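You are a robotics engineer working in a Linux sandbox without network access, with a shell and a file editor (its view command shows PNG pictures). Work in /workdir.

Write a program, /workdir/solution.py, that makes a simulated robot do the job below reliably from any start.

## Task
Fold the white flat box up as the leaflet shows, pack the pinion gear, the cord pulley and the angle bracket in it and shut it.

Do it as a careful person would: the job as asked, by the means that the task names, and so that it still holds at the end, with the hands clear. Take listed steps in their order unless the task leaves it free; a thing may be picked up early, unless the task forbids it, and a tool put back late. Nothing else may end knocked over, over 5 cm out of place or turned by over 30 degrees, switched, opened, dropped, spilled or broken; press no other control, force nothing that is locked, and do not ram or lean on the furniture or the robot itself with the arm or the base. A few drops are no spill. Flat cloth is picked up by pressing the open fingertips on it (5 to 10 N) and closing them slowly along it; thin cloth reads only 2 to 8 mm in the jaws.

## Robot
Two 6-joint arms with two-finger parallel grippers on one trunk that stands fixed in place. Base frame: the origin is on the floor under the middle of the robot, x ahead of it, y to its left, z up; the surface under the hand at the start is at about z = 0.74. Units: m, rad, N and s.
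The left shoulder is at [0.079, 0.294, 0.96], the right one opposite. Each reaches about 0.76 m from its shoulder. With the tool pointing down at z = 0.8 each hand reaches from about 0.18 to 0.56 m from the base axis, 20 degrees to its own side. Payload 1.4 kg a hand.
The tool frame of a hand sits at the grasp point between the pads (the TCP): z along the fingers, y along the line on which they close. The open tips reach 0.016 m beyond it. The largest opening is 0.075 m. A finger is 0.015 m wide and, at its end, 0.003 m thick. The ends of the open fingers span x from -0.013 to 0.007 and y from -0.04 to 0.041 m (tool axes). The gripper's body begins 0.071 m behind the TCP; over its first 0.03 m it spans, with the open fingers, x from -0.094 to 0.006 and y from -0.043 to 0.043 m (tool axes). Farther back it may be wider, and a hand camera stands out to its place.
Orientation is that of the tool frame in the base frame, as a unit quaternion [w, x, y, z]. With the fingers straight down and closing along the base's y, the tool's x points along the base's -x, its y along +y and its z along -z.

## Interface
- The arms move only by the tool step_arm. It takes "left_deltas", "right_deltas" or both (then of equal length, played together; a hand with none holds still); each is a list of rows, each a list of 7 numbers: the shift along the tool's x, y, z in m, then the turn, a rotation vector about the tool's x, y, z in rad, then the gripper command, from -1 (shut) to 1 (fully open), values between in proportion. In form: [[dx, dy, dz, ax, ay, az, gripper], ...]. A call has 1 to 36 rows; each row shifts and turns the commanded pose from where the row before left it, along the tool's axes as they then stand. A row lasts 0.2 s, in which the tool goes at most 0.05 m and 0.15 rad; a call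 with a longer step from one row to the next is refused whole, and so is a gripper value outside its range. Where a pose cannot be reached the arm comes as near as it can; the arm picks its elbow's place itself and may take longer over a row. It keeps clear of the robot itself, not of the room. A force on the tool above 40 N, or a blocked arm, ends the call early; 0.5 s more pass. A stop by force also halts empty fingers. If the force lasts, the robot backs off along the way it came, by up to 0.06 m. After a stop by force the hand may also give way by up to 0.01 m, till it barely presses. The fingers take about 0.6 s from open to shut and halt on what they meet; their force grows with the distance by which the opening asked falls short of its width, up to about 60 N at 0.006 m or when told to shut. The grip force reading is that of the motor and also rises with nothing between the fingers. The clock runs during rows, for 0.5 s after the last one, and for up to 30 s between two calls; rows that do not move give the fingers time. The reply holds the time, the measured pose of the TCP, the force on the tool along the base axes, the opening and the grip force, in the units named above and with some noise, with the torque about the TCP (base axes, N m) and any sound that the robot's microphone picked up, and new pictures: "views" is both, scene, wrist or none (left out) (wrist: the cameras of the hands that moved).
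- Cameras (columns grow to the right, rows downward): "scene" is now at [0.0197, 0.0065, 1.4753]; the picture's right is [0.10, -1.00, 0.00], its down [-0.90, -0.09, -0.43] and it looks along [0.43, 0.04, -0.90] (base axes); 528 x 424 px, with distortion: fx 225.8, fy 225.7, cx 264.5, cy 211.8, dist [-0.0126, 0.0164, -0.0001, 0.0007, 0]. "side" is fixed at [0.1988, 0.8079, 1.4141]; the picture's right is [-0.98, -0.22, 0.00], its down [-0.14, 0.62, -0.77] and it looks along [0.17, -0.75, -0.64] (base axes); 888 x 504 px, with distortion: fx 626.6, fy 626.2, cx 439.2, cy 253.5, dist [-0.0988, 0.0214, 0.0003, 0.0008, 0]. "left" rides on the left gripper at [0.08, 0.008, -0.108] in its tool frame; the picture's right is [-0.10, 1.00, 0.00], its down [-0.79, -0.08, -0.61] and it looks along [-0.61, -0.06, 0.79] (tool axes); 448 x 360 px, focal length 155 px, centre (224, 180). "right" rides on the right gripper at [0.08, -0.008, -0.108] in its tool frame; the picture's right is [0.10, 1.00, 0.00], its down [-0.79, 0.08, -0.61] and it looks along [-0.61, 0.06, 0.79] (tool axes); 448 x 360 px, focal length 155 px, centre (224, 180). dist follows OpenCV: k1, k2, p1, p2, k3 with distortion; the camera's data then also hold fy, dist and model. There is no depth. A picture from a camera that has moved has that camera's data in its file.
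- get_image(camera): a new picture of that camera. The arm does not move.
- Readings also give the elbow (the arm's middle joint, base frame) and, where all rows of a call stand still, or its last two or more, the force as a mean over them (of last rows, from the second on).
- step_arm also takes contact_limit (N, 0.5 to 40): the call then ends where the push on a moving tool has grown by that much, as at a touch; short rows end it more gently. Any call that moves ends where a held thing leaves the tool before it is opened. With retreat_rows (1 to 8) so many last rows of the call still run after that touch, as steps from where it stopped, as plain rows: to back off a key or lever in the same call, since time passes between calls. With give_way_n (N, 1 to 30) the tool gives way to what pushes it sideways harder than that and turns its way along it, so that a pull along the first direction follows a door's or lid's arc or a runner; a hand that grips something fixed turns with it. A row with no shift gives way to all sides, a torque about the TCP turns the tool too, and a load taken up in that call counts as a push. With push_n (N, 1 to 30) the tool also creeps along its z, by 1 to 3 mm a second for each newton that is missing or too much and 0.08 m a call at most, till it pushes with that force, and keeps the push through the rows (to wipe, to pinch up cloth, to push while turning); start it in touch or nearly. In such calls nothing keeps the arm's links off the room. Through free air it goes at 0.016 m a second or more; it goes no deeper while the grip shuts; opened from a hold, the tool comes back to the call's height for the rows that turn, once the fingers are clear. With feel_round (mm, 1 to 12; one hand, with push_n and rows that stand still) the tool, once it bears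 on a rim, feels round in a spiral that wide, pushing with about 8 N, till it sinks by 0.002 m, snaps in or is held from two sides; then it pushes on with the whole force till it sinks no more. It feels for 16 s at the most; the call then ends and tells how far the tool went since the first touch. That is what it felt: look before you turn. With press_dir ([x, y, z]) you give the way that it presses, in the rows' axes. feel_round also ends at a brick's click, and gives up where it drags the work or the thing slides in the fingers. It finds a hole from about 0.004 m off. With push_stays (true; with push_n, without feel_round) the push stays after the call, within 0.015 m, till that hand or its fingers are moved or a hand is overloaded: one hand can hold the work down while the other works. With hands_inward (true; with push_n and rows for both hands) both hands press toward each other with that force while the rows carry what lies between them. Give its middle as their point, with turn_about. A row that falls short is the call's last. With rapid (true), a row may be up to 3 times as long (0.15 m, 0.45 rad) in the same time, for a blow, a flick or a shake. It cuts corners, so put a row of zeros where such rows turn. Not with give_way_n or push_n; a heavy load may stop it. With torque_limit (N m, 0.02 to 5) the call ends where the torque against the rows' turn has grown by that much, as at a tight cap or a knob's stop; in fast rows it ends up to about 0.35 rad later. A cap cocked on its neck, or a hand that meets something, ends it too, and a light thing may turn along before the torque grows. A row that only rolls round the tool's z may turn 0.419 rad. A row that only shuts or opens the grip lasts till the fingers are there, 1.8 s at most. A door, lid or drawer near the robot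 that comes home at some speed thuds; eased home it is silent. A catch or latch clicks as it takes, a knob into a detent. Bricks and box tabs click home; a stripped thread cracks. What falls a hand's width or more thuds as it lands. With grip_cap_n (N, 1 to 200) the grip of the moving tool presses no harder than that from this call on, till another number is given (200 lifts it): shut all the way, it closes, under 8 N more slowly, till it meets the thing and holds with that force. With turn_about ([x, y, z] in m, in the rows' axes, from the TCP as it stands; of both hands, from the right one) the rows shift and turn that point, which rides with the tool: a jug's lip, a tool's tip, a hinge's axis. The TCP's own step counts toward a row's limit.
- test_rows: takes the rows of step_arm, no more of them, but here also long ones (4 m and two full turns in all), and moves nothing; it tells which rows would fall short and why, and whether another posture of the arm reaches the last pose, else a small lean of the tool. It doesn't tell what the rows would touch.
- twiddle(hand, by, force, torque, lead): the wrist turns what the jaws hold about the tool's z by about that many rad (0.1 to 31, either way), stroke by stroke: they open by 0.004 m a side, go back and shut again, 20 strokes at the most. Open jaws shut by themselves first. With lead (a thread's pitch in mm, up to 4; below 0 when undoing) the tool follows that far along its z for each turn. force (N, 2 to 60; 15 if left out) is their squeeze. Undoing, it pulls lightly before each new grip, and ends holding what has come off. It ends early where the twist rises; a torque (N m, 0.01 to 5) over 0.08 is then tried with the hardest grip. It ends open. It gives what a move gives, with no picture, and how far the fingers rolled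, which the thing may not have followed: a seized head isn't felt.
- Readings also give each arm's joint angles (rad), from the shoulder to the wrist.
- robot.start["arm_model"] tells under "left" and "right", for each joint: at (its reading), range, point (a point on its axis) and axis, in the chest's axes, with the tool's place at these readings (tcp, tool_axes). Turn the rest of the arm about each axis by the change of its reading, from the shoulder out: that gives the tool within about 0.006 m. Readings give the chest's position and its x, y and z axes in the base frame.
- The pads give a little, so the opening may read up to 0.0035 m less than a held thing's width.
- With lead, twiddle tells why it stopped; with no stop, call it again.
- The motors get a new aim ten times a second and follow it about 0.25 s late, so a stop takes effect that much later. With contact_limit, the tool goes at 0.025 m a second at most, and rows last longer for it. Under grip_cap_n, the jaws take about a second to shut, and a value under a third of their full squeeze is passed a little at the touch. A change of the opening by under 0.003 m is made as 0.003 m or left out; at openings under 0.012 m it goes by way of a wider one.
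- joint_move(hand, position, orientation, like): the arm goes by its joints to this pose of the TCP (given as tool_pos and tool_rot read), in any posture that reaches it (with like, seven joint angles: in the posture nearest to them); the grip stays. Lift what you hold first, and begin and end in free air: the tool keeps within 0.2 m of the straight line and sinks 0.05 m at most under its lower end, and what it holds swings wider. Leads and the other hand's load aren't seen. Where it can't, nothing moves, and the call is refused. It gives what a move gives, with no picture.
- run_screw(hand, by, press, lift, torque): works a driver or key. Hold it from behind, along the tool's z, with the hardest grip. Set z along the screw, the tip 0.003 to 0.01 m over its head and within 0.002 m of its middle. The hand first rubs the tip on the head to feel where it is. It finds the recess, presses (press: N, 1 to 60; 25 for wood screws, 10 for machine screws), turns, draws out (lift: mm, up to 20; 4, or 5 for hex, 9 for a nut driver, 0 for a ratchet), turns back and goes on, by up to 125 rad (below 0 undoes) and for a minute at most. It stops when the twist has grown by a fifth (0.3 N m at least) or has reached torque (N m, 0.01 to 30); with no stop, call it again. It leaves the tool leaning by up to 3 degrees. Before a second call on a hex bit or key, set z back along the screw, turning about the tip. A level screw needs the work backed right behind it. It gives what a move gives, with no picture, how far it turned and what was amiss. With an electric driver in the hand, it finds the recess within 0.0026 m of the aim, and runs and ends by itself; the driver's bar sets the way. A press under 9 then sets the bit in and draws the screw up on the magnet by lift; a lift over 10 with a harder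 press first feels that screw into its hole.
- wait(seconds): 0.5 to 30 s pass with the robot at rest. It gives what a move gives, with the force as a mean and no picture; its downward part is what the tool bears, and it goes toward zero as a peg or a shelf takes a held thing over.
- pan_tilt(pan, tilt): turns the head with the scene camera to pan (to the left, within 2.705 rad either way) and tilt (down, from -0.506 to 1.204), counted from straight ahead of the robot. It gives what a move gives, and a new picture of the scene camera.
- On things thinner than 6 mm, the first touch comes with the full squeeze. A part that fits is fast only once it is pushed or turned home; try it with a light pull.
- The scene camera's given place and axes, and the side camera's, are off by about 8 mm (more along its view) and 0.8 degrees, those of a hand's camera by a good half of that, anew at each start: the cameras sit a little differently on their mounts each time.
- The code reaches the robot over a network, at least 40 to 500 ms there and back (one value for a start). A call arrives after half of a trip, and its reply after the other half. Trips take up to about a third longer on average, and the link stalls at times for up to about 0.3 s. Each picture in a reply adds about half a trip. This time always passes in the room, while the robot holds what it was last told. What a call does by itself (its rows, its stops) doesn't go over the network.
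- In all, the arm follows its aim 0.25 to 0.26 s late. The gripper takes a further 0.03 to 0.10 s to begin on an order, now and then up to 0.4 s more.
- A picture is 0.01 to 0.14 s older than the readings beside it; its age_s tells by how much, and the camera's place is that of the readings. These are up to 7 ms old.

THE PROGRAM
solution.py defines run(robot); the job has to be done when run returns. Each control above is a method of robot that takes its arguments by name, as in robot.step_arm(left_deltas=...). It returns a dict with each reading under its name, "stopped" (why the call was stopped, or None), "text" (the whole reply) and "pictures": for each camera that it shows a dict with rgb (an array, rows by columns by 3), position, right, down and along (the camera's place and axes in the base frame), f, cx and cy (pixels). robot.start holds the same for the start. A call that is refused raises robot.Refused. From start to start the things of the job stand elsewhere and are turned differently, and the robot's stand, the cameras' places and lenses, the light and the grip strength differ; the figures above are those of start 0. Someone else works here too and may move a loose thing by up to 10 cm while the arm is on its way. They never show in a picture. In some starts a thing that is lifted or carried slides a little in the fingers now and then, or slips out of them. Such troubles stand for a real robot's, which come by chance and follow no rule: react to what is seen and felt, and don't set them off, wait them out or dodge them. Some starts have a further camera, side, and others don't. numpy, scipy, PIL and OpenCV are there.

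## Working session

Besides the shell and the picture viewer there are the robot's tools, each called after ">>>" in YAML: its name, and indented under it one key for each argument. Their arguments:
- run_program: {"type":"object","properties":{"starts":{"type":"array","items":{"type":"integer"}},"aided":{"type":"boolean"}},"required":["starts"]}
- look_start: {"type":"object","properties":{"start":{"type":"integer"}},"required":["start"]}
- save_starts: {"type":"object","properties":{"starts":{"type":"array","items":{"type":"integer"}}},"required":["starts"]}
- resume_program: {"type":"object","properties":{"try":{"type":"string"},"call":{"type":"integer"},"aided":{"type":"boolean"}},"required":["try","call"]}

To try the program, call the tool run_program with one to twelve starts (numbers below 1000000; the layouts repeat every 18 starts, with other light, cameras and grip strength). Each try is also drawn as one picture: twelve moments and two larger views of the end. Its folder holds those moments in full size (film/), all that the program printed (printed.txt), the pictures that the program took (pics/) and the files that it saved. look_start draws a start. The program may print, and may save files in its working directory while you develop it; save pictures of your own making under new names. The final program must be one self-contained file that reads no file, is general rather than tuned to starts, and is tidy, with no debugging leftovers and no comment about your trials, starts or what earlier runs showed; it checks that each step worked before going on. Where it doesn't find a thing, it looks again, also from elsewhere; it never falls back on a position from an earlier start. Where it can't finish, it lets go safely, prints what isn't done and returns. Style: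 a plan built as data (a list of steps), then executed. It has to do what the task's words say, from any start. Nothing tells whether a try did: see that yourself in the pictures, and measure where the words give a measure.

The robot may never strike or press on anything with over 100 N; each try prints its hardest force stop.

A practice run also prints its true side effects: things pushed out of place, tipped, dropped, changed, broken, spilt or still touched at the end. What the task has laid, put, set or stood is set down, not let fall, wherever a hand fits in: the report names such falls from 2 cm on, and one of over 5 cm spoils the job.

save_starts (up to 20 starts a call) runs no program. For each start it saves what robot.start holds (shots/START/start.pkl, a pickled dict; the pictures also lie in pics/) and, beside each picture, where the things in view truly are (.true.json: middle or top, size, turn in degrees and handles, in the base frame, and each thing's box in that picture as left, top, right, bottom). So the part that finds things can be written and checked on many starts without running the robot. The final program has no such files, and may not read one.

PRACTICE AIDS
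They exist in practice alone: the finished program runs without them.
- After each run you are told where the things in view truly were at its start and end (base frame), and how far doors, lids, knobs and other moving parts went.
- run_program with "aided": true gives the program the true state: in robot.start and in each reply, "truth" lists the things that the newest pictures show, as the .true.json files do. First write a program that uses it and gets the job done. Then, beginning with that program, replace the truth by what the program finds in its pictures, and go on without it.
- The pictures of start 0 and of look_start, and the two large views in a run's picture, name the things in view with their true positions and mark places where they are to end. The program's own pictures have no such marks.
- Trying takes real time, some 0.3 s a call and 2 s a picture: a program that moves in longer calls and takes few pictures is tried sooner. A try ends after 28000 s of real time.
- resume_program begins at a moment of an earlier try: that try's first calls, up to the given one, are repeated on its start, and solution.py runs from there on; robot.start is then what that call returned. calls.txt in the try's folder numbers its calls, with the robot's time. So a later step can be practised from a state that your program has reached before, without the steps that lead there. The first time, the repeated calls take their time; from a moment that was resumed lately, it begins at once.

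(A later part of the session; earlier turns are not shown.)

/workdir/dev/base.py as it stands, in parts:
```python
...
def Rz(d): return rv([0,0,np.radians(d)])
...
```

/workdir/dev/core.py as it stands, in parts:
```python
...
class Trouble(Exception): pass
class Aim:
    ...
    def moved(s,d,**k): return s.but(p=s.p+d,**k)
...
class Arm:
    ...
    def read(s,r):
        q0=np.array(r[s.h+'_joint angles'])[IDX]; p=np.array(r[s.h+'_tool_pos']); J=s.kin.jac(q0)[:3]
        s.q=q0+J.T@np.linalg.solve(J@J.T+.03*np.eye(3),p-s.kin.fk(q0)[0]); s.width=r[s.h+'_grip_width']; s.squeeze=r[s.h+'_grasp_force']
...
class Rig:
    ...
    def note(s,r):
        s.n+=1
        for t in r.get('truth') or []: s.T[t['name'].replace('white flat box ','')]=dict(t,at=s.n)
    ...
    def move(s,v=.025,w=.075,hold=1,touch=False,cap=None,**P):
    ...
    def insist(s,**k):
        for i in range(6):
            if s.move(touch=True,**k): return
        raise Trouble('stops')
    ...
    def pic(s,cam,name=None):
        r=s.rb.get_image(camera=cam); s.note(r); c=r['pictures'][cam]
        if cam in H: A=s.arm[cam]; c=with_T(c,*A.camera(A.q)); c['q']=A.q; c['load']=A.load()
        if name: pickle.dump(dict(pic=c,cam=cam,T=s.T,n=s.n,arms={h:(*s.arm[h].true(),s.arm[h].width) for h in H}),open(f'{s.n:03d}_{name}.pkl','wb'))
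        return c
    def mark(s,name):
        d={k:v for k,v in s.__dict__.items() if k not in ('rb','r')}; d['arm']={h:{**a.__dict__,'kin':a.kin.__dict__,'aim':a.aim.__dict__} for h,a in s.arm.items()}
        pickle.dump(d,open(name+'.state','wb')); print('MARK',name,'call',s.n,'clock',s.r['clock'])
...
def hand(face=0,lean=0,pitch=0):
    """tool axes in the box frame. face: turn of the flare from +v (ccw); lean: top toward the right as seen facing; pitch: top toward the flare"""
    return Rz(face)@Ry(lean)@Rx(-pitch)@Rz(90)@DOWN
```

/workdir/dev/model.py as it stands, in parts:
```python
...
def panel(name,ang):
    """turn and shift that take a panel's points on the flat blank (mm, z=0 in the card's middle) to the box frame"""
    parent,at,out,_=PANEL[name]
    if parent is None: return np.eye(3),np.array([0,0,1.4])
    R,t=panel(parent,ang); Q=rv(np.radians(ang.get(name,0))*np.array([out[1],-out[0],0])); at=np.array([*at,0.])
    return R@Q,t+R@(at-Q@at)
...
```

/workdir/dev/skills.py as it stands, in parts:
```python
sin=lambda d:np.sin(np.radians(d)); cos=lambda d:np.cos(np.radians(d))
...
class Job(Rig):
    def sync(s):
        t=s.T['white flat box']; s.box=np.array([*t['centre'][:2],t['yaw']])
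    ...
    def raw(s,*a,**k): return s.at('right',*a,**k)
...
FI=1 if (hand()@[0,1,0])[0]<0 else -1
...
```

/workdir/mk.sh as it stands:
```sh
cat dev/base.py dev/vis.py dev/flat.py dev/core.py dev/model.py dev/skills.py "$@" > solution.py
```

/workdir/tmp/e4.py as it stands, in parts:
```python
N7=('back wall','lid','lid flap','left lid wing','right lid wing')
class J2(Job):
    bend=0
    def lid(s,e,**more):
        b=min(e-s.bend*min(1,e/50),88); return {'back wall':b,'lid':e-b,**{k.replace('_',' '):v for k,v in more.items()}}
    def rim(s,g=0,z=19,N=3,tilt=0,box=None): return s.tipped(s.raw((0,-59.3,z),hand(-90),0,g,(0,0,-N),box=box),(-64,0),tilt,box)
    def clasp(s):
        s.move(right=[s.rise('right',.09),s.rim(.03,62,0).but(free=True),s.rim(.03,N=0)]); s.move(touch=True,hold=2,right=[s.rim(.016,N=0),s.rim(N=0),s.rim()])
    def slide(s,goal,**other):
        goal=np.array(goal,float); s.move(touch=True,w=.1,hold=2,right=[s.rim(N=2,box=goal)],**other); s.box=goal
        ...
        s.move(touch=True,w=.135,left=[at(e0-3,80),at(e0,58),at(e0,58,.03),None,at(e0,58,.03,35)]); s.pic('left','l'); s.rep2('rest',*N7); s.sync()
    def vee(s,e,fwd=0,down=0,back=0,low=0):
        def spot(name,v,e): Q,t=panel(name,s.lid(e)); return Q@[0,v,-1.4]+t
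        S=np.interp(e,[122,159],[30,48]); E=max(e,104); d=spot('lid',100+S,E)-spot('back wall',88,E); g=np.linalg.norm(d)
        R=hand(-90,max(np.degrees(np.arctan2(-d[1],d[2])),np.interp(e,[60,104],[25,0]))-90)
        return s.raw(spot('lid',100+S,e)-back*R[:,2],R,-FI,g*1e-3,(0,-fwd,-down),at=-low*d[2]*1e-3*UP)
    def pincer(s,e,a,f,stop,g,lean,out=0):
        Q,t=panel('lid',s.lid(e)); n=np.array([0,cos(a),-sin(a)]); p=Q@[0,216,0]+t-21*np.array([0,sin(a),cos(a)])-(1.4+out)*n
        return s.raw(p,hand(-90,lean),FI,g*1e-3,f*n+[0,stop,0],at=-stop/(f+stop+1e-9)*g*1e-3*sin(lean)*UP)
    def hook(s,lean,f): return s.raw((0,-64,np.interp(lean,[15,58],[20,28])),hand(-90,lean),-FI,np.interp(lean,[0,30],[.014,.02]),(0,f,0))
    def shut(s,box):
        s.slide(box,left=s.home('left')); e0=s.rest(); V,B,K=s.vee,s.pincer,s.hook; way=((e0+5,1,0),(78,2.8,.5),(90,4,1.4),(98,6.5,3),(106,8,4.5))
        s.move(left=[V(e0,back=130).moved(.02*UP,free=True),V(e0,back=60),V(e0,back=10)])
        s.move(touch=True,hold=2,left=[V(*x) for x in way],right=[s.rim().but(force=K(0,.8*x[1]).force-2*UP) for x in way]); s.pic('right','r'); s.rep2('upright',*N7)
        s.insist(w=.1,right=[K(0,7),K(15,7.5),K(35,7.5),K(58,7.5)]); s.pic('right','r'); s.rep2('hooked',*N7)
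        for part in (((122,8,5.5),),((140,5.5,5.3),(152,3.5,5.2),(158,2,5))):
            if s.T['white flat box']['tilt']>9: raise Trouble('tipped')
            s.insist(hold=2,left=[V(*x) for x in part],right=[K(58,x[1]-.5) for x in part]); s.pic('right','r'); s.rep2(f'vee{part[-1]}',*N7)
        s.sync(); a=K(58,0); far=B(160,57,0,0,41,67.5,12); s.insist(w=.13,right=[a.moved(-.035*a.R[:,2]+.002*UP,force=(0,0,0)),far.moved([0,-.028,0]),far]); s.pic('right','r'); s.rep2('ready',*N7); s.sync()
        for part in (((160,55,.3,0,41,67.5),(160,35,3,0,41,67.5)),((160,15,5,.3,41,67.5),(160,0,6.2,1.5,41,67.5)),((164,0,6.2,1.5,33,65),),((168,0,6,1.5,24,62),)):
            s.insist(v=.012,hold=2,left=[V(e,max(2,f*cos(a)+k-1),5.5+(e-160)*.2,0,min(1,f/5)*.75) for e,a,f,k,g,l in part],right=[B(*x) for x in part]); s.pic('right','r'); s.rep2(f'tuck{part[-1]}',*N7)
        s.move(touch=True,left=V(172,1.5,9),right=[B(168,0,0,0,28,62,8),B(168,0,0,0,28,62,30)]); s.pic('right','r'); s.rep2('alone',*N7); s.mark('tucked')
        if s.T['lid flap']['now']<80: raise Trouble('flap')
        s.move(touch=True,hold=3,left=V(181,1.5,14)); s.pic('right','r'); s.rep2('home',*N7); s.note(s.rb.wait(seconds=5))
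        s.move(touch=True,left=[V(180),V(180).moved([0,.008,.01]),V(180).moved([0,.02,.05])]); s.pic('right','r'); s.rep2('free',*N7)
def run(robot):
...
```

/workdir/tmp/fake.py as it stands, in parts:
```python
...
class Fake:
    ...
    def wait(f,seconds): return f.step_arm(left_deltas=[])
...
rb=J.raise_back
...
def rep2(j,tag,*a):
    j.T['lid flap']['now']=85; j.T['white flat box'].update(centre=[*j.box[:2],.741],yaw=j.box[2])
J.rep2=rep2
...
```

View /workdir/tmp/a.png

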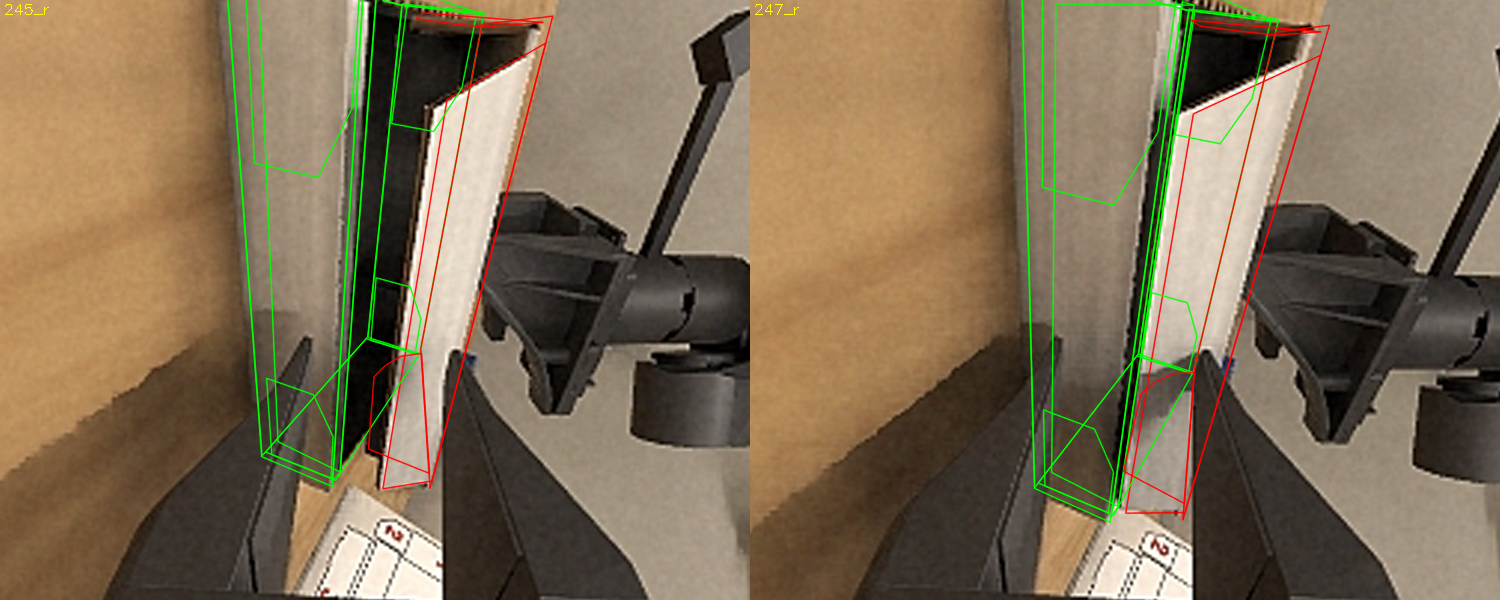

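```bash
cd /workdir; python3 - <<'E'
s=open('tmp/e4.py').read()
a=s.index("    def pincer"); b=s.index("    def hook")
s=s[:a]+'''    def pincer(s,e,a,f,stop,g,lean,out=0,r=23,dz=-3):
        Q,t=panel('lid',s.lid(e)); n=np.array([0,cos(a),-sin(a)]); p=Q@[0,216,0]+t-r*np.array([0,sin(a),cos(a)])-(1.4+out)*n+dz*UP
        return s.raw(p,hand(-90,lean),FI,g*1e-3,[0,f+stop,-f*np.tan(np.radians(a/3))],at=-stop/(f+stop+1e-9)*g*1e-3*sin(lean)*UP)
    def blade(s,v,z,f=0,g=.064,pitch=-45): return s.raw((15,v,z),hand(0,0,pitch)@Rz(-21*FI),grip=g,force=(0,f,0),off=TIP+[-.004,-FI*(g/2+.001),0])
    def e(s): return s.T['back wall']['now']+s.T['lid']['now']
'''+s[b:]
s=s.replace("(158,2,5)","(156,2,4.8),(156,1.5,3.5)")
a=s.index("        s.sync(); a=K(58,0)"); b=s.index("        if s.T['lid flap']['now']<80")
s=s[:a]+'''        s.sync(); a=K(58,0); s.insist(w=.13,right=[a.moved(-.035*a.R[:,2]+.002*UP,force=(0,0,0))])
        for r in (23,21,26):
            far=B(158,57,0,0,41,67.5,12,r); s.insist(w=.13,left=V(156,1.5,3.5),right=[far.moved([0,-.028,0]),far]); s.pic('right','r'); s.rep2('ready',*N7); s.sync(); e0=s.e(); a0=270-e0-s.T['lid flap']['now']
            for part in (((e0,a0,.3,0,41,67.5,2.5),(e0,42,2.2,0,41,67.5,1.8)),((e0+1,25,4,0,41,67.5,2),),((160,12,5.2,.3,41,67.5,3.5),(160,0,6,1.5,41,67.5,5)),((164,0,6,1.5,33,65,6.3),),((168,0,6,1.5,24,62,7),)):
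                s.insist(v=.012,hold=2,left=[V(e,max(1.5,f+k-1.5),d,0,min(1,f/4)*.85) for e,a,f,k,g,l,d in part],right=[B(*x[:6],0,r) for x in part]); s.pic('right','r'); s.rep2(f'tuck{np.round(part[-1][:3])}',*N7)
                if s.T['lid flap']['now']<(62 if part[-1][1]>20 else 90) and part[-1][1]<30: break
            else: break
            a=s.arm['right'].aim; s.insist(left=V(152,1.5,2.5),right=[a.moved([0,-.01,0],force=(0,0,0)),a.moved([0,-.04,0],force=(0,0,0))])
        s.move(touch=True,left=V(172,1.5,9),right=[B(168,0,0,0,28,62,8),B(168,0,0,0,28,62,30)]); s.pic('right','r'); s.rep2('alone',*N7); s.mark('tucked')
'''+s[b:]
s=s.replace("s.pic('right','r'); s.rep2('free',*N7)","s.pic('right','r'); s.rep2('free',*N7); s.note(s.rb.wait(seconds=20)); s.pic('right','r'); s.rep2('free',*N7)")
open('tmp/e4.py','w').write(s)
E
sed -i "s/j.T\['lid flap'\]\['now'\]=85;/j.T['lid flap']['now']=54 if tag=='ready' else 95; j.T['back wall']['now']=91; j.T['lid']['now']=67;/" tmp/fake.py; sh mk.sh tmp/e4.py; python3 tmp/fake.py 5
```

```text
fake ok 42 s
```

>>> resume_program:
  try: "052_start5"
  call: 232
  aided: true

```text
start 5: the program crashed; ended at 569 s after 37 calls; force stops 0; side effects: flatbox lid is still touched; flatbox right side is still touched; picture: runs/057_start5/film.png
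truly, at the start (base frame, m): white flat box middle [0.326, -0.022, 0.741], turned -68.0 degrees; pinion gear middle [0.318, 0.199, 0.751], turned 121.0 degrees; white flat box inside top [0.327, -0.022, 0.743], turned -68.0 degrees; cord pulley middle [0.202, -0.224, 0.75], turned 76.0 degrees; angle bracket middle [0.3, -0.235, 0.751], turned 76.0 degrees; white flat box left side middle [0.286, 0.075, 0.741], turned to 0.0 degrees (shut 90.0, open 0.0); white flat box left back ear middle [0.361, 0.105, 0.741], turned to 0.0 degrees (shut 90.0, open 0.0); white flat box right front ear middle [0.289, -0.15, 0.741], turned to 0.0 degrees (shut 90.0, open 0.0); white flat box back wall middle [0.401, 0.008, 0.741], turned to -0.0 degrees (shut 90.0, open 0.0); white flat box left front ear middle [0.21, 0.044, 0.741], turned to 0.0 degrees (shut 90.0, open 0.0); white flat box left lid wing middle [0.438, 0.126, 0.741], turned to 0.0 degrees (shut 90.0, open 0.0); white flat box right side middle [0.365, -0.12, 0.741], turned to 0.0 degrees (shut 90.0, open 0.0); white flat box lid middle [0.472, 0.037, 0.741], turned to -0.0 degrees (shut 90.0, open 0.0); white flat box front wall middle [0.25, -0.053, 0.741], turned to -0.0 degrees (shut 90.0, open 0.0); white flat box wall top middle [0.23, -0.061, 0.741], turned to -0.0 degrees (shut 90.0, open 0.0); white flat box right back ear middle [0.44, -0.089, 0.741], turned to 0.0 degrees (shut 90.0, open 0.0)
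truly, at the end (base frame, m): white flat box middle [0.378, -0.349, 0.753], turned -10.0 degrees; pinion gear middle [0.332, 0.37, 0.751], turned 121.0 degrees; white flat box inside top [0.378, -0.347, 0.755], turned -10.0 degrees; cord pulley middle [0.202, -0.224, 0.75], turned 76.0 degrees; angle bracket middle [0.295, -0.282, 0.751], turned 86.0 degrees; white flat box back wall middle [0.393, -0.27, 0.757], turned to 12.3 degrees (shut 90.0, open 0.0); white flat box lid middle [0.409, -0.21, 0.799], turned to 29.1 degrees (shut 90.0, open 0.0); white flat box left back ear middle [0.327, -0.279, 0.78], turned to 88.8 degrees (shut 90.0, open 0.0); white flat box right back ear middle [0.455, -0.3, 0.763], turned to 82.6 degrees (shut 90.0, open 0.0); white flat box left lid wing middle [0.33, -0.203, 0.821], turned to 91.3 degrees (shut 90.0, open 0.0); white flat box right lid wing middle [0.489, -0.232, 0.799], turned to 92.4 degrees (shut 90.0, open 0.0); white flat box lid flap middle [0.423, -0.171, 0.85], turned to 54.3 degrees (shut 90.0, open 0.0); white flat box left side middle [0.296, -0.334, 0.783], turned to 90.5 degrees (shut 90.0, open 0.0); white flat box right side middle [0.465, -0.365, 0.76], turned to 89.1 degrees (shut 90.0, open 0.0); white flat box inner wall middle [0.37, -0.404, 0.772], turned to 92.7 degrees (shut 90.0, open 0.0); white flat box wall top middle [0.372, -0.409, 0.79], turned to 86.1 degrees (shut 90.0, open 0.0)
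truly, parts that move: white flat box left side turns from 90 (shut) to 0 (open) degrees: 0 at the start, 0 to 90.5 on the way, 90.5 at the end; white flat box left back ear turns from 90 (shut) to 0 (open) degrees: 0 at the start, 0 to 97.9 on the way, 88.8 at the end; white flat box right front ear turns from 90 (shut) to 0 (open) degrees: 0 at the start, 0 to 0 on the way, 0 at the end; white flat box back wall turns from 90 (shut) to 0 (open) degrees: -0 at the start, -0 to 91 on the way, 12.3 at the end; white flat box left front ear turns from 90 (shut) to 0 (open) degrees: 0 at the start, 0 to 90 on the way, 90 at the end; white flat box left lid wing turns from 90 (shut) to 0 (open) degrees: 0 at the start, 0 to 91.3 on the way, 91.3 at the end; white flat box right side turns from 90 (shut) to 0 (open) degrees: 0 at the start, 0 to 90.2 on the way, 89.1 at the end; white flat box lid turns from 90 (shut) to 0 (open) degrees: -0 at the start, -0 to 68 on the way, 29.1 at the end
 741] -1 t0
241 vee(122, 8, 5.5) l[ 0 47 56] F[-1 -5 -5] w43.2 g1 r[  2 -62  29] F[0 6 1] w19.1 g1 bw=91 l=40 lf=54 llw=91 rlw=92 box[378 -23 741] -1 t0
243 vee(156, 1.5, 3.5) l[ 0 27 51] F[ 0 -2 -3] w52.9 g0 r[  0 -66  26] F[ 0  2 -1] w18.7 g1 bw=91 l=68 lf=55 llw=91 rlw=92 box[378 -26 741] -1 t0
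246 ready l[ 0 24 55] F[-1 -2 -3] w52.9 g0 r[  1 -72  76] F[1 3 0] w41.4 g0 bw=91 l=60 lf=56 llw=91 rlw=92 box[382 -34 741] -1 t0
248 tuck[150.  42.   2.] l[-2 27 60] F[ 0 -1 -1] w52.9 g0 r[  1 -52  78] F[-1  2 -1] w41.4 g0 bw=87 l=54 lf=55 llw=91 rlw=92 box[382 -48 741] -1 t0
250 tuck[151.  25.   4.] l[-2 23 61] F[-1 -2 -2] w52.9 g0 r[  0 -44  76] F[ 0  1 -1] w41.4 g0 bw=86 l=52 lf=55 llw=91 rlw=92 box[383 -51 741] -1 t0
253 ready l[-1 25 51] F[-1 -1 -2] w52.9 g0 r[  2 -69  80] F[ 0  2 -1] w41.4 g0 bw=55 l=37 lf=55? llw=91 rlw=92 box[383 -96 741] -1 t0
255 tuck[93. 42.  2.] l[ 2 61 64] F[-1  0  0] w42.8 g0 r[ -2  46 135] F[ 0  1 -1] w41.4 g0 bw=52 l=33 lf=52 llw=91 rlw=92 box[ 385 -126  741] 0 t0
257 tuck[94. 25.  4.] l[ 1 60 65] F[-1 -1  0] w42.8 g0 r[ -2  51 133] F[-1  1 -1] w41.4 g0 bw=52 l=33 lf=52 llw=91 rlw=92 box[ 385 -126  741] 0 t0
260 ready l[-2 26 47] F[-1 -1 -2] w51.8 g0 r[  0 -73  76] F[1 1 0] w41.4 g0 bw=47 l=32 lf=52? llw=91 rlw=92 box[ 384 -166  741] -2 t0
262 tuck[79. 42.  2.] l[-2 80 58] F[0 1 0] w42.8 g0 r[  0  77 137] F[ 0  1 -2] w41.8 g1 bw=42 l=44 lf=83 llw=91 rlw=92 box[ 382 -198  757] -3 t15
264 tuck[80. 25.  4.] l[ 1 75 64] F[-1  0  0] w42.8 g0 r[ -2  84 133] F[ 0  1 -2] w41.8 g0 bw=42 l=38 lf=66 llw=91 rlw=92 box[ 375 -225  764] -5 t21
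266 tuck[160   0   6] l[-1  7 55] F[-1 -2 -3] w52.9 g0 r[  7 -32  77] F[ 0  2 -2] w41.0 g0 bw=16 l=34 lf=54 llw=91 rlw=92 box[ 374 -316  754] -8 t8
269 alone l[-7 32 16] F[-1  0 -4] w52.9 g0 r[  8 -76  49] F[-2 -3  0] w27.7 g0 bw=12 l=29 lf=54 llw=91 rlw=92 box[ 378 -349  753] -10 t8
MARK tucked call 269 clock 568.6
Traceback (most recent call last):
  File "solution.py", line 629, in run
    s.shut((.37,-.02,0)); s.away(*H); s.note(s.rb.wait(seconds=10)); s.pic('scene','c'); s.rep2('end',*N7)
    ~~~~~~^^^^^^^^^^^^^^
  File "solution.py", line 624, in shut
    if s.T['lid flap']['now']<80: raise Trouble('flap')
                                  ^^^^^^^^^^^^^^^^^^^^^
<run_path>.Trouble: flap
```

```bash
cd /workdir; python3 - <<'E'
s=open('tmp/e4.py').read()
a=s.index("    def pincer"); b=s.index("    def hook")
s=s[:a]+'''    def blade(s,v,z,f=0,g=.064,pitch=-45): return s.raw((UB,v,z),hand(0,0,pitch)@Rz(-KB*21*FI),grip=g,force=(0,f,0),off=TIP+[-.004,-KB*FI*(g/2+.001),0])
'''+s[b:]
s=s.replace("s.vee,s.pincer,s.hook","s.vee,s.blade,s.hook").replace("[30,48]","[30,66]").replace("spot('back wall',88,E)","spot('back wall',np.interp(e,[122,159],[88,93]),E)")
s=s.replace("(140,5.5,5.3),(152,3.5,5.2),(156,2,4.8),(156,1.5,3.5)","(140,5.5,5),(152,3.5,4.4),(158,1.8,4),(158,.9,3.8)").replace("K(58,x[1]-.5)","K(58,x[1]-.6)")
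a=s.index("        s.sync(); a=K(58,0)"); b=s.index("        if s.T['lid flap']['now']<80")
s=s[:a]+'''        s.sync(); a=K(58,0); s.insist(w=.13,right=[a.moved(-.035*a.R[:,2]+.006*UP,force=(0,0,0)),B(-95,57),B(-82,57)]); s.pic('right','r'); s.rep2('blade',*N7)
        for part in (((159,1.5,3.8,-68,57,1),(159,3,4,-57,54,3.5),(160,5.5,4.6,-48,49,6.5)),((166,4,10,-48,48,6.5),),((168,4,14,-50,46,6),),((170,4.5,20,-50,46,6),)):
            s.insist(v=.012,hold=2,left=[V(e,fw,d) for e,fw,d,v,z,f in part],right=[B(v,z,f) for e,fw,d,v,z,f in part]); s.pic('right','r'); s.rep2(f'tuck{part[-1]}',*N7)
            if s.T['lid']['now']>78: break
        s.move(touch=True,left=V(174,1.5,9),right=[B(-62,48),B(-85,58)]); s.pic('right','r'); s.rep2('alone',*N7); s.mark('tucked')
'''+s[b:]
s=s.replace("class J2","UB,KB=15,1\nclass J2")
open('tmp/e4.py','w').write(s)
E
for p in "15,1" "25,1" "-15,-1" "-22,-1" "-30,-1"; do sed -i "s/^UB,KB=.*/UB,KB=$p/" tmp/e4.py; sh mk.sh tmp/e4.py; echo $p; python3 tmp/fake.py 5 2>&1 | tail -7; done
```

```text
15,1
tight at call 245 hands/platform/table/commanded/leaflet [ 50. 109.  49.  12. 199.] insist 236
tight at call 247 hands/platform/table/commanded/leaflet [ 47. 105.  48.  19. 201.] insist 236
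tight at call 249 hands/platform/table/commanded/leaflet [ 48. 102.  46.  20. 202.] insist 236
tight at call 251 hands/platform/table/commanded/leaflet [ 48.  97.  46.  21. 203.] insist 236
tight at call 253 hands/platform/table/commanded/leaflet [ 51.  99.  47.  30. 203.] shut 616
fake ok 43 s
25,1
tight at call 245 hands/platform/table/commanded/leaflet [ 52. 109.  49.  15. 199.] insist 236
tight at call 247 hands/platform/table/commanded/leaflet [ 50. 105.  48.  21. 201.] insist 236
tight at call 249 hands/platform/table/commanded/leaflet [ 50. 102.  46.  23. 202.] insist 236
tight at call 251 hands/platform/table/commanded/leaflet [ 49.  97.  46.  23. 203.] insist 236
tight at call 253 hands/platform/table/commanded/leaflet [ 51.  99.  47.  32. 203.] shut 616
fake ok 43 s
-15,-1
tight at call 245 hands/platform/table/commanded/leaflet [ 50. 109.  49.  17. 199.] insist 236
tight at call 247 hands/platform/table/commanded/leaflet [ 47. 105.  48.  26. 201.] insist 236
tight at call 249 hands/platform/table/commanded/leaflet [ 48. 102.  46.  28. 202.] insist 236
tight at call 251 hands/platform/table/commanded/leaflet [ 48.  97.  46.  29. 203.] insist 236
fake ok 41 s
-22,-1
tight at call 245 hands/platform/table/commanded/leaflet [ 51. 109.  49.  21. 199.] insist 236
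tight at call 247 hands/platform/table/commanded/leaflet [ 49. 105.  48.  29. 201.] insist 236
tight at call 249 hands/platform/table/commanded/leaflet [ 50. 102.  46.  30. 202.] insist 236
tight at call 251 hands/platform/table/commanded/leaflet [ 49.  97.  46.  31. 203.] insist 236
fake ok 41 s
-30,-1
tight at call 245 hands/platform/table/commanded/leaflet [ 54. 109.  49.  26. 199.] insist 236
tight at call 247 hands/platform/table/commanded/leaflet [ 52. 105.  48.  33. 201.] insist 236
tight at call 249 hands/platform/table/commanded/leaflet [ 52. 102.  46.  35. 202.] insist 236
fake ok 41 s
```

```bash
cd /workdir; grep -h '!!' runs/*/printed.txt | sed 's/^ *!! [0-9]* //' | sed 's/[0-9.]\+/N/g' | sort | uniq -c | sort -rn | cut -c1-420 | head -30; grep -h 'out of reach' runs/*/printed.txt | head -5 | cut -c1-600; tail -3 runs/045*/calls.txt | cut -c1-400
```

```text
     10 ['stopped in row N (right hand): the held thing left the tool; the commanded pose is now the measured one']
     10 ['right hand out of reach, approached as far as the arm can: row N (row N: the arm would meet the other arm; short by N m and N rad)']
      7 ["right hand out of reach, approached as far as the arm can: row N (row N: the arm would meet the robot's body; short by N m and N rad)"]
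      4 ['left hand out of reach, approached as far as the arm can: row N (row N: joint N at its end (N is at the shoulder); short by N m and N rad)']
      3 ['right hand out of reach, approached as far as the arm can: row N (row N: joint N at its end (N is at the shoulder); short by N m and N rad)']
      3 ['heard: click, click']
      2 ['stopped in row N (left hand): the held thing left the tool; the commanded pose is now the measured one']
      1 ['stops so far: N', 'stopped in row N (right hand): the arm was blocked (hand on something outside); the commanded pose is now the measured one']
      1 ['stopped in row N (right hand): the force on the tool passed its limit at N N (the readings are from after the stop); the commanded pose is now the measured one']
      1 ["left hand out of reach, approached as far as the arm can: row N (row N: the arm would meet the robot's body; short by N m and N rad)"]
      1 ["left hand out of reach, approached as far as the arm can: row N (row N: the arm would meet the robot's body; short by N m and N rad)", 'stopped in row N (left hand): the arm was blocked (hand on something outside); the commanded pose is now the measured one']
      1 ["left hand out of reach, approached as far as the arm can: row N (row N: the arm can't take that pose from this posture; short by N m and N rad)"]
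   !!  ['left hand out of reach, approached as far as the arm can: row 3 (row 3: joint 4 at its end (1 is at the shoulder); short by 0.012 m and 0.0 rad)']
   !!  ["left hand out of reach, approached as far as the arm can: row 6 (row 6: the arm can't take that pose from this posture; short by 0.005 m and 0.0 rad)"]
   !!  ['right hand out of reach, approached as far as the arm can: row 5 (row 5: joint 4 at its end (1 is at the shoulder); short by 0.009 m and 0.0 rad)']
   !!  ['left hand out of reach, approached as far as the arm can: row 4 (row 4: joint 4 at its end (1 is at the shoulder); short by 0.003 m and 0.052 rad)']
   !!  ['left hand out of reach, approached as far as the arm can: row 5 (row 5: joint 4 at its end (1 is at the shoulder); short by 0.021 m and 0.0 rad)']
230 497.0 s step_arm
231 497.1 s get_image
232 498.9 s step_arm
```

```bash
cd /workdir; sed -i "s/^UB,KB=.*/UB,KB=-24,-1/" tmp/e4.py; sed -i "s/(160,5.5,4.6,-48,49,6.5)/(160,5,5,-48,49,6.5)/" tmp/e4.py; sh mk.sh tmp/e4.py; python3 tmp/fake.py 5 2>&1 | tail -5
```

```text
tight at call 245 hands/platform/table/commanded/leaflet [ 52. 109.  49.  25. 199.] insist 236
tight at call 247 hands/platform/table/commanded/leaflet [ 50. 105.  48.  30. 201.] insist 236
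tight at call 249 hands/platform/table/commanded/leaflet [ 50. 102.  46.  31. 202.] insist 236
tight at call 251 hands/platform/table/commanded/leaflet [ 49.  97.  46.  32. 203.] insist 236
fake ok 41 s
```

>>> resume_program:
  try: "052_start5"
  call: 232
  aided: true

```text
start 5: the program crashed; ended at 547 s after 23 calls; force stops 0; side effects: flatbox lid is still touched; picture: runs/058_start5/film.png
truly, at the start (base frame, m): white flat box middle [0.326, -0.022, 0.741], turned -68.0 degrees; pinion gear middle [0.318, 0.199, 0.751], turned 121.0 degrees; white flat box inside top [0.327, -0.022, 0.743], turned -68.0 degrees; cord pulley middle [0.202, -0.224, 0.75], turned 76.0 degrees; angle bracket middle [0.3, -0.235, 0.751], turned 76.0 degrees; white flat box left side middle [0.286, 0.075, 0.741], turned to 0.0 degrees (shut 90.0, open 0.0); white flat box left back ear middle [0.361, 0.105, 0.741], turned to 0.0 degrees (shut 90.0, open 0.0); white flat box right front ear middle [0.289, -0.15, 0.741], turned to 0.0 degrees (shut 90.0, open 0.0); white flat box back wall middle [0.401, 0.008, 0.741], turned to -0.0 degrees (shut 90.0, open 0.0); white flat box left front ear middle [0.21, 0.044, 0.741], turned to 0.0 degrees (shut 90.0, open 0.0); white flat box left lid wing middle [0.438, 0.126, 0.741], turned to 0.0 degrees (shut 90.0, open 0.0); white flat box right side middle [0.365, -0.12, 0.741], turned to 0.0 degrees (shut 90.0, open 0.0); white flat box lid middle [0.472, 0.037, 0.741], turned to -0.0 degrees (shut 90.0, open 0.0); white flat box front wall middle [0.25, -0.053, 0.741], turned to -0.0 degrees (shut 90.0, open 0.0); white flat box wall top middle [0.23, -0.061, 0.741], turned to -0.0 degrees (shut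 90.0, open 0.0); white flat box right back ear middle [0.44, -0.089, 0.741], turned to 0.0 degrees (shut 90.0, open 0.0)
truly, at the end (base frame, m): white flat box middle [0.378, -0.022, 0.741], turned -2.0 degrees; pinion gear middle [0.332, 0.37, 0.751], turned 121.0 degrees; white flat box inside top [0.378, -0.02, 0.743], turned -2.0 degrees; cord pulley middle [0.202, -0.224, 0.75], turned 76.0 degrees; angle bracket middle [0.3, -0.235, 0.751], turned 76.0 degrees; white flat box lid middle [0.378, -0.018, 0.783], turned to 85.0 degrees (shut 90.0, open 0.0); white flat box back wall middle [0.379, 0.04, 0.76], turned to 90.7 degrees (shut 90.0, open 0.0); white flat box lid flap middle [0.376, -0.087, 0.78], turned to 34.1 degrees (shut 90.0, open 0.0); white flat box wall top middle [0.376, -0.082, 0.779], turned to 86.0 degrees (shut 90.0, open 0.0); white flat box front wall middle [0.376, -0.085, 0.76], turned to 89.2 degrees (shut 90.0, open 0.0); white flat box inner wall middle [0.376, -0.078, 0.761], turned to 92.9 degrees (shut 90.0, open 0.0); white flat box left back ear middle [0.314, 0.039, 0.76], turned to 90.5 degrees (shut 90.0, open 0.0); white flat box right back ear middle [0.444, 0.035, 0.76], turned to 90.4 degrees (shut 90.0, open 0.0); white flat box left lid wing middle [0.296, -0.019, 0.77], turned to 91.3 degrees (shut 90.0, open 0.0); white flat box right lid wing middle [0.459, -0.023, 0.77], turned to 92.4 degrees (shut 90.0, open 0.0); white flat box left side middle [0.291, -0.02, 0.76], turned to 90.5 degrees (shut 90.0, open 0.0)
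truly, parts that move: white flat box left side turns from 90 (shut) to 0 (open) degrees: 0 at the start, 0 to 90.5 on the way, 90.5 at the end; white flat box left back ear turns from 90 (shut) to 0 (open) degrees: 0 at the start, 0 to 98.5 on the way, 90.5 at the end; white flat box right front ear turns from 90 (shut) to 0 (open) degrees: 0 at the start, 0 to 0 on the way, 0 at the end; white flat box back wall turns from 90 (shut) to 0 (open) degrees: -0 at the start, -0 to 91.1 on the way, 90.7 at the end; white flat box left front ear turns from 90 (shut) to 0 (open) degrees: 0 at the start, 0 to 90 on the way, 90 at the end; white flat box left lid wing turns from 90 (shut) to 0 (open) degrees: 0 at the start, 0 to 91.3 on the way, 91.3 at the end; white flat box right side turns from 90 (shut) to 0 (open) degrees: 0 at the start, 0 to 90.2 on the way, 90.1 at the end; white flat box lid turns from 90 (shut) to 0 (open) degrees: -0 at the start, -0 to 85 on the way, 85 at the end
   rest 43 3.0 0.5 True
237 upright l[ 2 58 62] F[-1 -9 -5] w43.2 g1 r[  1 -54  19] F[ 0  6 -1] w8.6 g54 bw=91 l=18 lf=54? llw=91 rlw=92 box[378 -20 742] -1 t0
239 hooked l[ 0 54 61] F[-1 -6 -4] w43.2 g1 r[  3 -62  28] F[0 6 1] w20.2 g2 bw=91 l=19 lf=54? llw=91 rlw=92 box[377 -23 741] -1 t0
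241 vee(122, 8, 5.5) l[-1 46 56] F[ 0 -6 -4] w43.2 g1 r[  3 -62  28] F[0 6 1] w20.2 g1 bw=91 l=41 lf=54 llw=91 rlw=92 box[377 -23 741] -1 t0
243 vee(158, 0.9, 3.8) l[-2 10 58] F[ 0 -2 -4] w69.5 g0 r[ -1 -65  26] F[ 0  1 -1] w19.8 g0 bw=91 l=68 lf=54 llw=91 rlw=92 box[377 -24 741] 0 t0
245 blade l[-5 10 58] F[ 0 -2 -4] w69.5 g0 r[-22 -83  57] F[ 0  2 -3] w64.1 g0 bw=91 l=68 lf=54 llw=91 rlw=92 box[377 -25 741] 0 t0
247 tuck(160, 5, 5, -48, 49, 6.5) l[-3  3 62] F[ 0 -6 -6] w69.1 g0 r[-23 -49  47] F[ 0  7 -1] w63.7 g0 bw=91 l=68 lf=103 llw=91 rlw=92 box[378 -23 741] -1 t0
249 tuck(166, 4, 10, -48, 48, 6.5) l[-3  4 61] F[  0  -6 -14] w69.1 g0 r[-22 -48  46] F[ 0  7 -1] w63.7 g0 bw=91 l=68 lf=103 llw=91 rlw=92 box[378 -23 741] -1 t0
251 tuck(168, 4, 14, -50, 46, 6) l[-3  3 61] F[  0  -7 -19] w69.1 g0 r[-22 -49  45] F[0 5 1] w64.1 g0 bw=91 l=68 lf=103 llw=91 rlw=92 box[378 -23 741] -1 t0
253 tuck(170, 4.5, 20, -50, 46, 6) l[-3  2 62] F[  0  -7 -26] w69.1 g0 r[-22 -49  45] F[0 5 1] w63.7 g0 bw=91 l=69 lf=103 llw=91 rlw=92 box[378 -23 741] -1 t0
255 alone l[-2  1 43] F[ 0 -2 -9] w69.5 g0 r[-25 -86  57] F[ 0 -1  2] w64.1 g0 bw=91 l=85 lf=34 llw=91 rlw=92 box[378 -22 741] -2 t0
MARK tucked call 255 clock 547.0
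Traceback (most recent call last):
  File "solution.py", line 622, in run
    s.shut((.37,-.02,0)); s.away(*H); s.note(s.rb.wait(seconds=10)); s.pic('scene','c'); s.rep2('end',*N7)
    ~~~~~~^^^^^^^^^^^^^^
  File "solution.py", line 617, in shut
    if s.T['lid flap']['now']<80: raise Trouble('flap')
                                  ^^^^^^^^^^^^^^^^^^^^^
<run_path>.Trouble: flap
```

```bash
cd /workdir; python3 - <<'E'
s=open('tmp/e4.py').read()
a=s.index("    def blade"); b=s.index("    def hook")
s=s[:a]+'''    def pincer(s,e,a,f,stop,g,lean,out=0,r=22,dz=-3):
        Q,t=panel('lid',s.lid(e)); n=np.array([0,cos(a),-sin(a)]); p=Q@[0,216,0]+t-r*np.array([0,sin(a),cos(a)])-(1.4+out)*n+dz*UP
        return s.raw(p,hand(-90,lean),FI,g*1e-3,[0,f+stop,-f*np.tan(np.radians(a/3))],at=-stop/(f+stop+1e-9)*g*1e-3*sin(lean)*UP)
    def e(s): return s.T['back wall']['now']+s.T['lid']['now']
'''+s[b:]
s=s.replace("UB,KB=-24,-1\n","").replace("s.vee,s.blade,s.hook","s.vee,s.pincer,s.hook").replace("[30,66]","[30,48]").replace("[88,93]","[88,88]")
s=s.replace("back=0,low=0):","back=0,low=0,box=None):").replace("at=-low*d[2]*1e-3*UP)","at=-low*d[2]*1e-3*UP,box=box)")
s=s.replace("(140,5.5,5),(152,3.5,4.4),(158,1.8,4),(158,.9,3.8)","(140,5.5,5.3),(152,3.5,5.2),(156,2,5),(156,1.1,4.8)")
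a=s.index("        s.sync(); a=K(58,0)"); b=s.index("        if s.T['lid flap']['now']<80")
s=s[:a]+'''        old=s.box; s.sync(); a=K(58,0); far=B(157,58,0,0,41,69,14); s.insist(w=.13,right=[a.moved(-.035*a.R[:,2]+.002*UP,force=(0,0,0)),far.moved([0,-.028,0]),far])
        s.pic('right','r'); s.rep2('ready',*N7); s.sync(); e0=s.e(); a0=270-e0-s.T['lid flap']['now']
        if not 150<e0<164: raise Trouble('lid')
        for part in (((e0,a0,0,0,41,69,4.4,8),(e0,a0,.4,0,41,69,4,0)),((e0,42,2.2,0,41,69,3.3,0),(e0,28,3.8,0,41,69,3.3,0)),((e0/2+79,15,5,.4,41,69,4.2,0),(158,5,6,2,41,69,5.3,0)),((164,2,6,2,30,65.5,6.3,0),),((168,0,6,2,23,60.5,7,0),)):
            s.insist(v=.012,hold=2,left=[V(e,max(1.1,f+k-1.8),d,0,min(1,f/4)*.85,old) for e,a,f,k,g,l,d,o in part],right=[B(*x[:6],x[7]) for x in part]); s.pic('right','r'); s.rep2(f'tuck{np.round(part[-1][:3])}',*N7)
        s.move(touch=True,left=V(172,1.5,9),right=[B(168,0,0,0,28,62,8),B(168,0,0,0,28,62,30)]); s.pic('right','r'); s.rep2('alone',*N7); s.mark('tucked')
'''+s[b:]
s=s.replace("V(181,1.5,14)","V(181,1.5,20)")
open('tmp/e4.py','w').write(s)
E
sh mk.sh tmp/e4.py; python3 tmp/fake.py 5 2>&1 | tail -7
```

```text
fake ok 42 s
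```

>>> resume_program:
  try: "052_start5"
  call: 232
  aided: true

```text
start 5: the program crashed; ended at 547 s after 25 calls; force stops 0; side effects: flatbox back is still touched; flatbox lid is still touched; picture: runs/059_start5/film.png
truly, at the start (base frame, m): white flat box middle [0.326, -0.022, 0.741], turned -68.0 degrees; pinion gear middle [0.318, 0.199, 0.751], turned 121.0 degrees; white flat box inside top [0.327, -0.022, 0.743], turned -68.0 degrees; cord pulley middle [0.202, -0.224, 0.75], turned 76.0 degrees; angle bracket middle [0.3, -0.235, 0.751], turned 76.0 degrees; white flat box left side middle [0.286, 0.075, 0.741], turned to 0.0 degrees (shut 90.0, open 0.0); white flat box left back ear middle [0.361, 0.105, 0.741], turned to 0.0 degrees (shut 90.0, open 0.0); white flat box right front ear middle [0.289, -0.15, 0.741], turned to 0.0 degrees (shut 90.0, open 0.0); white flat box back wall middle [0.401, 0.008, 0.741], turned to -0.0 degrees (shut 90.0, open 0.0); white flat box left front ear middle [0.21, 0.044, 0.741], turned to 0.0 degrees (shut 90.0, open 0.0); white flat box left lid wing middle [0.438, 0.126, 0.741], turned to 0.0 degrees (shut 90.0, open 0.0); white flat box right side middle [0.365, -0.12, 0.741], turned to 0.0 degrees (shut 90.0, open 0.0); white flat box lid middle [0.472, 0.037, 0.741], turned to -0.0 degrees (shut 90.0, open 0.0); white flat box front wall middle [0.25, -0.053, 0.741], turned to -0.0 degrees (shut 90.0, open 0.0); white flat box wall top middle [0.23, -0.061, 0.741], turned to -0.0 degrees (shut 90.0, open 0.0); white flat box right back ear middle [0.44, -0.089, 0.741], turned to 0.0 degrees (shut 90.0, open 0.0)
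truly, at the end (base frame, m): white flat box middle [0.376, -0.021, 0.741], turned 0.0 degrees; pinion gear middle [0.332, 0.37, 0.751], turned 121.0 degrees; white flat box inside top [0.376, -0.019, 0.743], turned 0.0 degrees; cord pulley middle [0.202, -0.224, 0.75], turned 76.0 degrees; angle bracket middle [0.3, -0.235, 0.751], turned 76.0 degrees; white flat box back wall middle [0.377, 0.041, 0.76], turned to 90.7 degrees (shut 90.0, open 0.0); white flat box lid flap middle [0.376, -0.085, 0.78], turned to 38.2 degrees (shut 90.0, open 0.0); white flat box lid middle [0.376, -0.016, 0.783], turned to 84.5 degrees (shut 90.0, open 0.0); white flat box wall top middle [0.376, -0.081, 0.779], turned to 86.3 degrees (shut 90.0, open 0.0); white flat box front wall middle [0.376, -0.084, 0.76], turned to 89.2 degrees (shut 90.0, open 0.0); white flat box inner wall middle [0.376, -0.077, 0.761], turned to 92.5 degrees (shut 90.0, open 0.0); white flat box right back ear middle [0.442, 0.038, 0.76], turned to 90.1 degrees (shut 90.0, open 0.0); white flat box left back ear middle [0.312, 0.039, 0.76], turned to 90.2 degrees (shut 90.0, open 0.0); white flat box right lid wing middle [0.458, -0.02, 0.77], turned to 92.4 degrees (shut 90.0, open 0.0); white flat box left lid wing middle [0.295, -0.019, 0.77], turned to 91.3 degrees (shut 90.0, open 0.0); white flat box right side middle [0.463, -0.022, 0.76], turned to 90.1 degrees (shut 90.0, open 0.0)
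truly, parts that move: white flat box left side turns from 90 (shut) to 0 (open) degrees: 0 at the start, 0 to 90.5 on the way, 90.5 at the end; white flat box left back ear turns from 90 (shut) to 0 (open) degrees: 0 at the start, 0 to 98.2 on the way, 90.2 at the end; white flat box right front ear turns from 90 (shut) to 0 (open) degrees: 0 at the start, 0 to 0 on the way, 0 at the end; white flat box back wall turns from 90 (shut) to 0 (open) degrees: -0 at the start, -0 to 91.1 on the way, 90.7 at the end; white flat box left front ear turns from 90 (shut) to 0 (open) degrees: 0 at the start, 0 to 90 on the way, 90 at the end; white flat box left lid wing turns from 90 (shut) to 0 (open) degrees: 0 at the start, 0 to 91.3 on the way, 91.3 at the end; white flat box right side turns from 90 (shut) to 0 (open) degrees: 0 at the start, 0 to 90.2 on the way, 90.1 at the end; white flat box lid turns from 90 (shut) to 0 (open) degrees: -0 at the start, -0 to 84.5 on the way, 84.5 at the end
   rest 43 3.0 0.5 True
237 upright l[ 1 57 62] F[ 0 -9 -3] w43.2 g1 r[  1 -55  19] F[ 0  6 -1] w8.6 g54 bw=91 l=18 lf=54? llw=91 rlw=92 box[377 -20 741] -1 t0
239 hooked l[ 0 54 61] F[ 0 -7 -3] w43.2 g1 r[  1 -62  29] F[0 6 1] w19.1 g1 bw=91 l=19 lf=54? llw=91 rlw=92 box[377 -23 741] -1 t0
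241 vee(122, 8, 5.5) l[-1 47 56] F[ 0 -6 -4] w43.2 g0 r[  2 -62  28] F[0 6 1] w19.1 g1 bw=91 l=41 lf=54 llw=91 rlw=92 box[377 -23 741] -1 t0
243 vee(156, 1.1, 4.8) l[-1 28 50] F[ 0 -2 -4] w52.9 g1 r[  0 -66  25] F[ 0  1 -1] w18.7 g1 bw=91 l=68 lf=55 llw=91 rlw=92 box[377 -25 741] -1 t0
245 ready l[-4 29 50] F[ 0 -2 -4] w52.9 g0 r[  1 -71  81] F[1 3 0] w40.7 g0 bw=91 l=68 lf=55 llw=91 rlw=92 box[377 -26 741] -1 t0
247 tuck[159.  56.   0.] l[-4 25 51] F[ 0 -2 -3] w52.9 g0 r[  3 -66  66] F[ 0  3 -1] w40.7 g0 bw=90 l=69 lf=61 llw=91 rlw=92 box[377 -31 741] -1 t0
249 tuck[159.  28.   4.] l[-5 24 51] F[ 0 -3 -2] w52.9 g0 r[  0 -57  58] F[ 0  6 -1] w40.7 g0 bw=90 l=71 lf=79 llw=91 rlw=92 box[376 -26 741] -1 t0
251 tuck[158   5   6] l[-5 25 50] F[ 0 -5 -1] w53.3 g1 r[  0 -46  60] F[ 0  9 -1] w40.7 g0 bw=86 l=78 lf=79 llw=91 rlw=92 box[376 -22 741] -1 t0
253 tuck[164   2   6] l[-5 24 49] F[-1 -8 -7] w52.9 g0 r[  1 -48  56] F[ 0  9 -2] w30.2 g0 bw=87 l=79 lf=76 llw=91 rlw=92 box[376 -21 741] 0 t0
255 tuck[168   0   6] l[-5 23 49] F[ 0 -8 -8] w52.6 g0 r[  1 -48  54] F[ 0 10 -4] w23.0 g1 bw=87 l=79 lf=76 llw=91 rlw=92 box[376 -21 741] 0 t0
257 alone l[-3 21 41] F[ 0 -2 -9] w53.3 g1 r[ -3 -80  39] F[ 0 -1  0] w26.3 g0 bw=91 l=84 lf=38 llw=91 rlw=92 box[376 -21 741] 0 t0
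MARK tucked call 257 clock 547.1
Traceback (most recent call last):
  File "solution.py", line 625, in run
    s.shut((.37,-.02,0)); s.away(*H); s.note(s.rb.wait(seconds=10)); s.pic('scene','c'); s.rep2('end',*N7)
    ~~~~~~^^^^^^^^^^^^^^
  File "solution.py", line 620, in shut
    if s.T['lid flap']['now']<80: raise Trouble('flap')
                                  ^^^^^^^^^^^^^^^^^^^^^
<run_path>.Trouble: flap
```

```bash
cd /workdir; python3 dev/ov.py 059 r 3 560 .13 245 255
```

```text
(no output)
```

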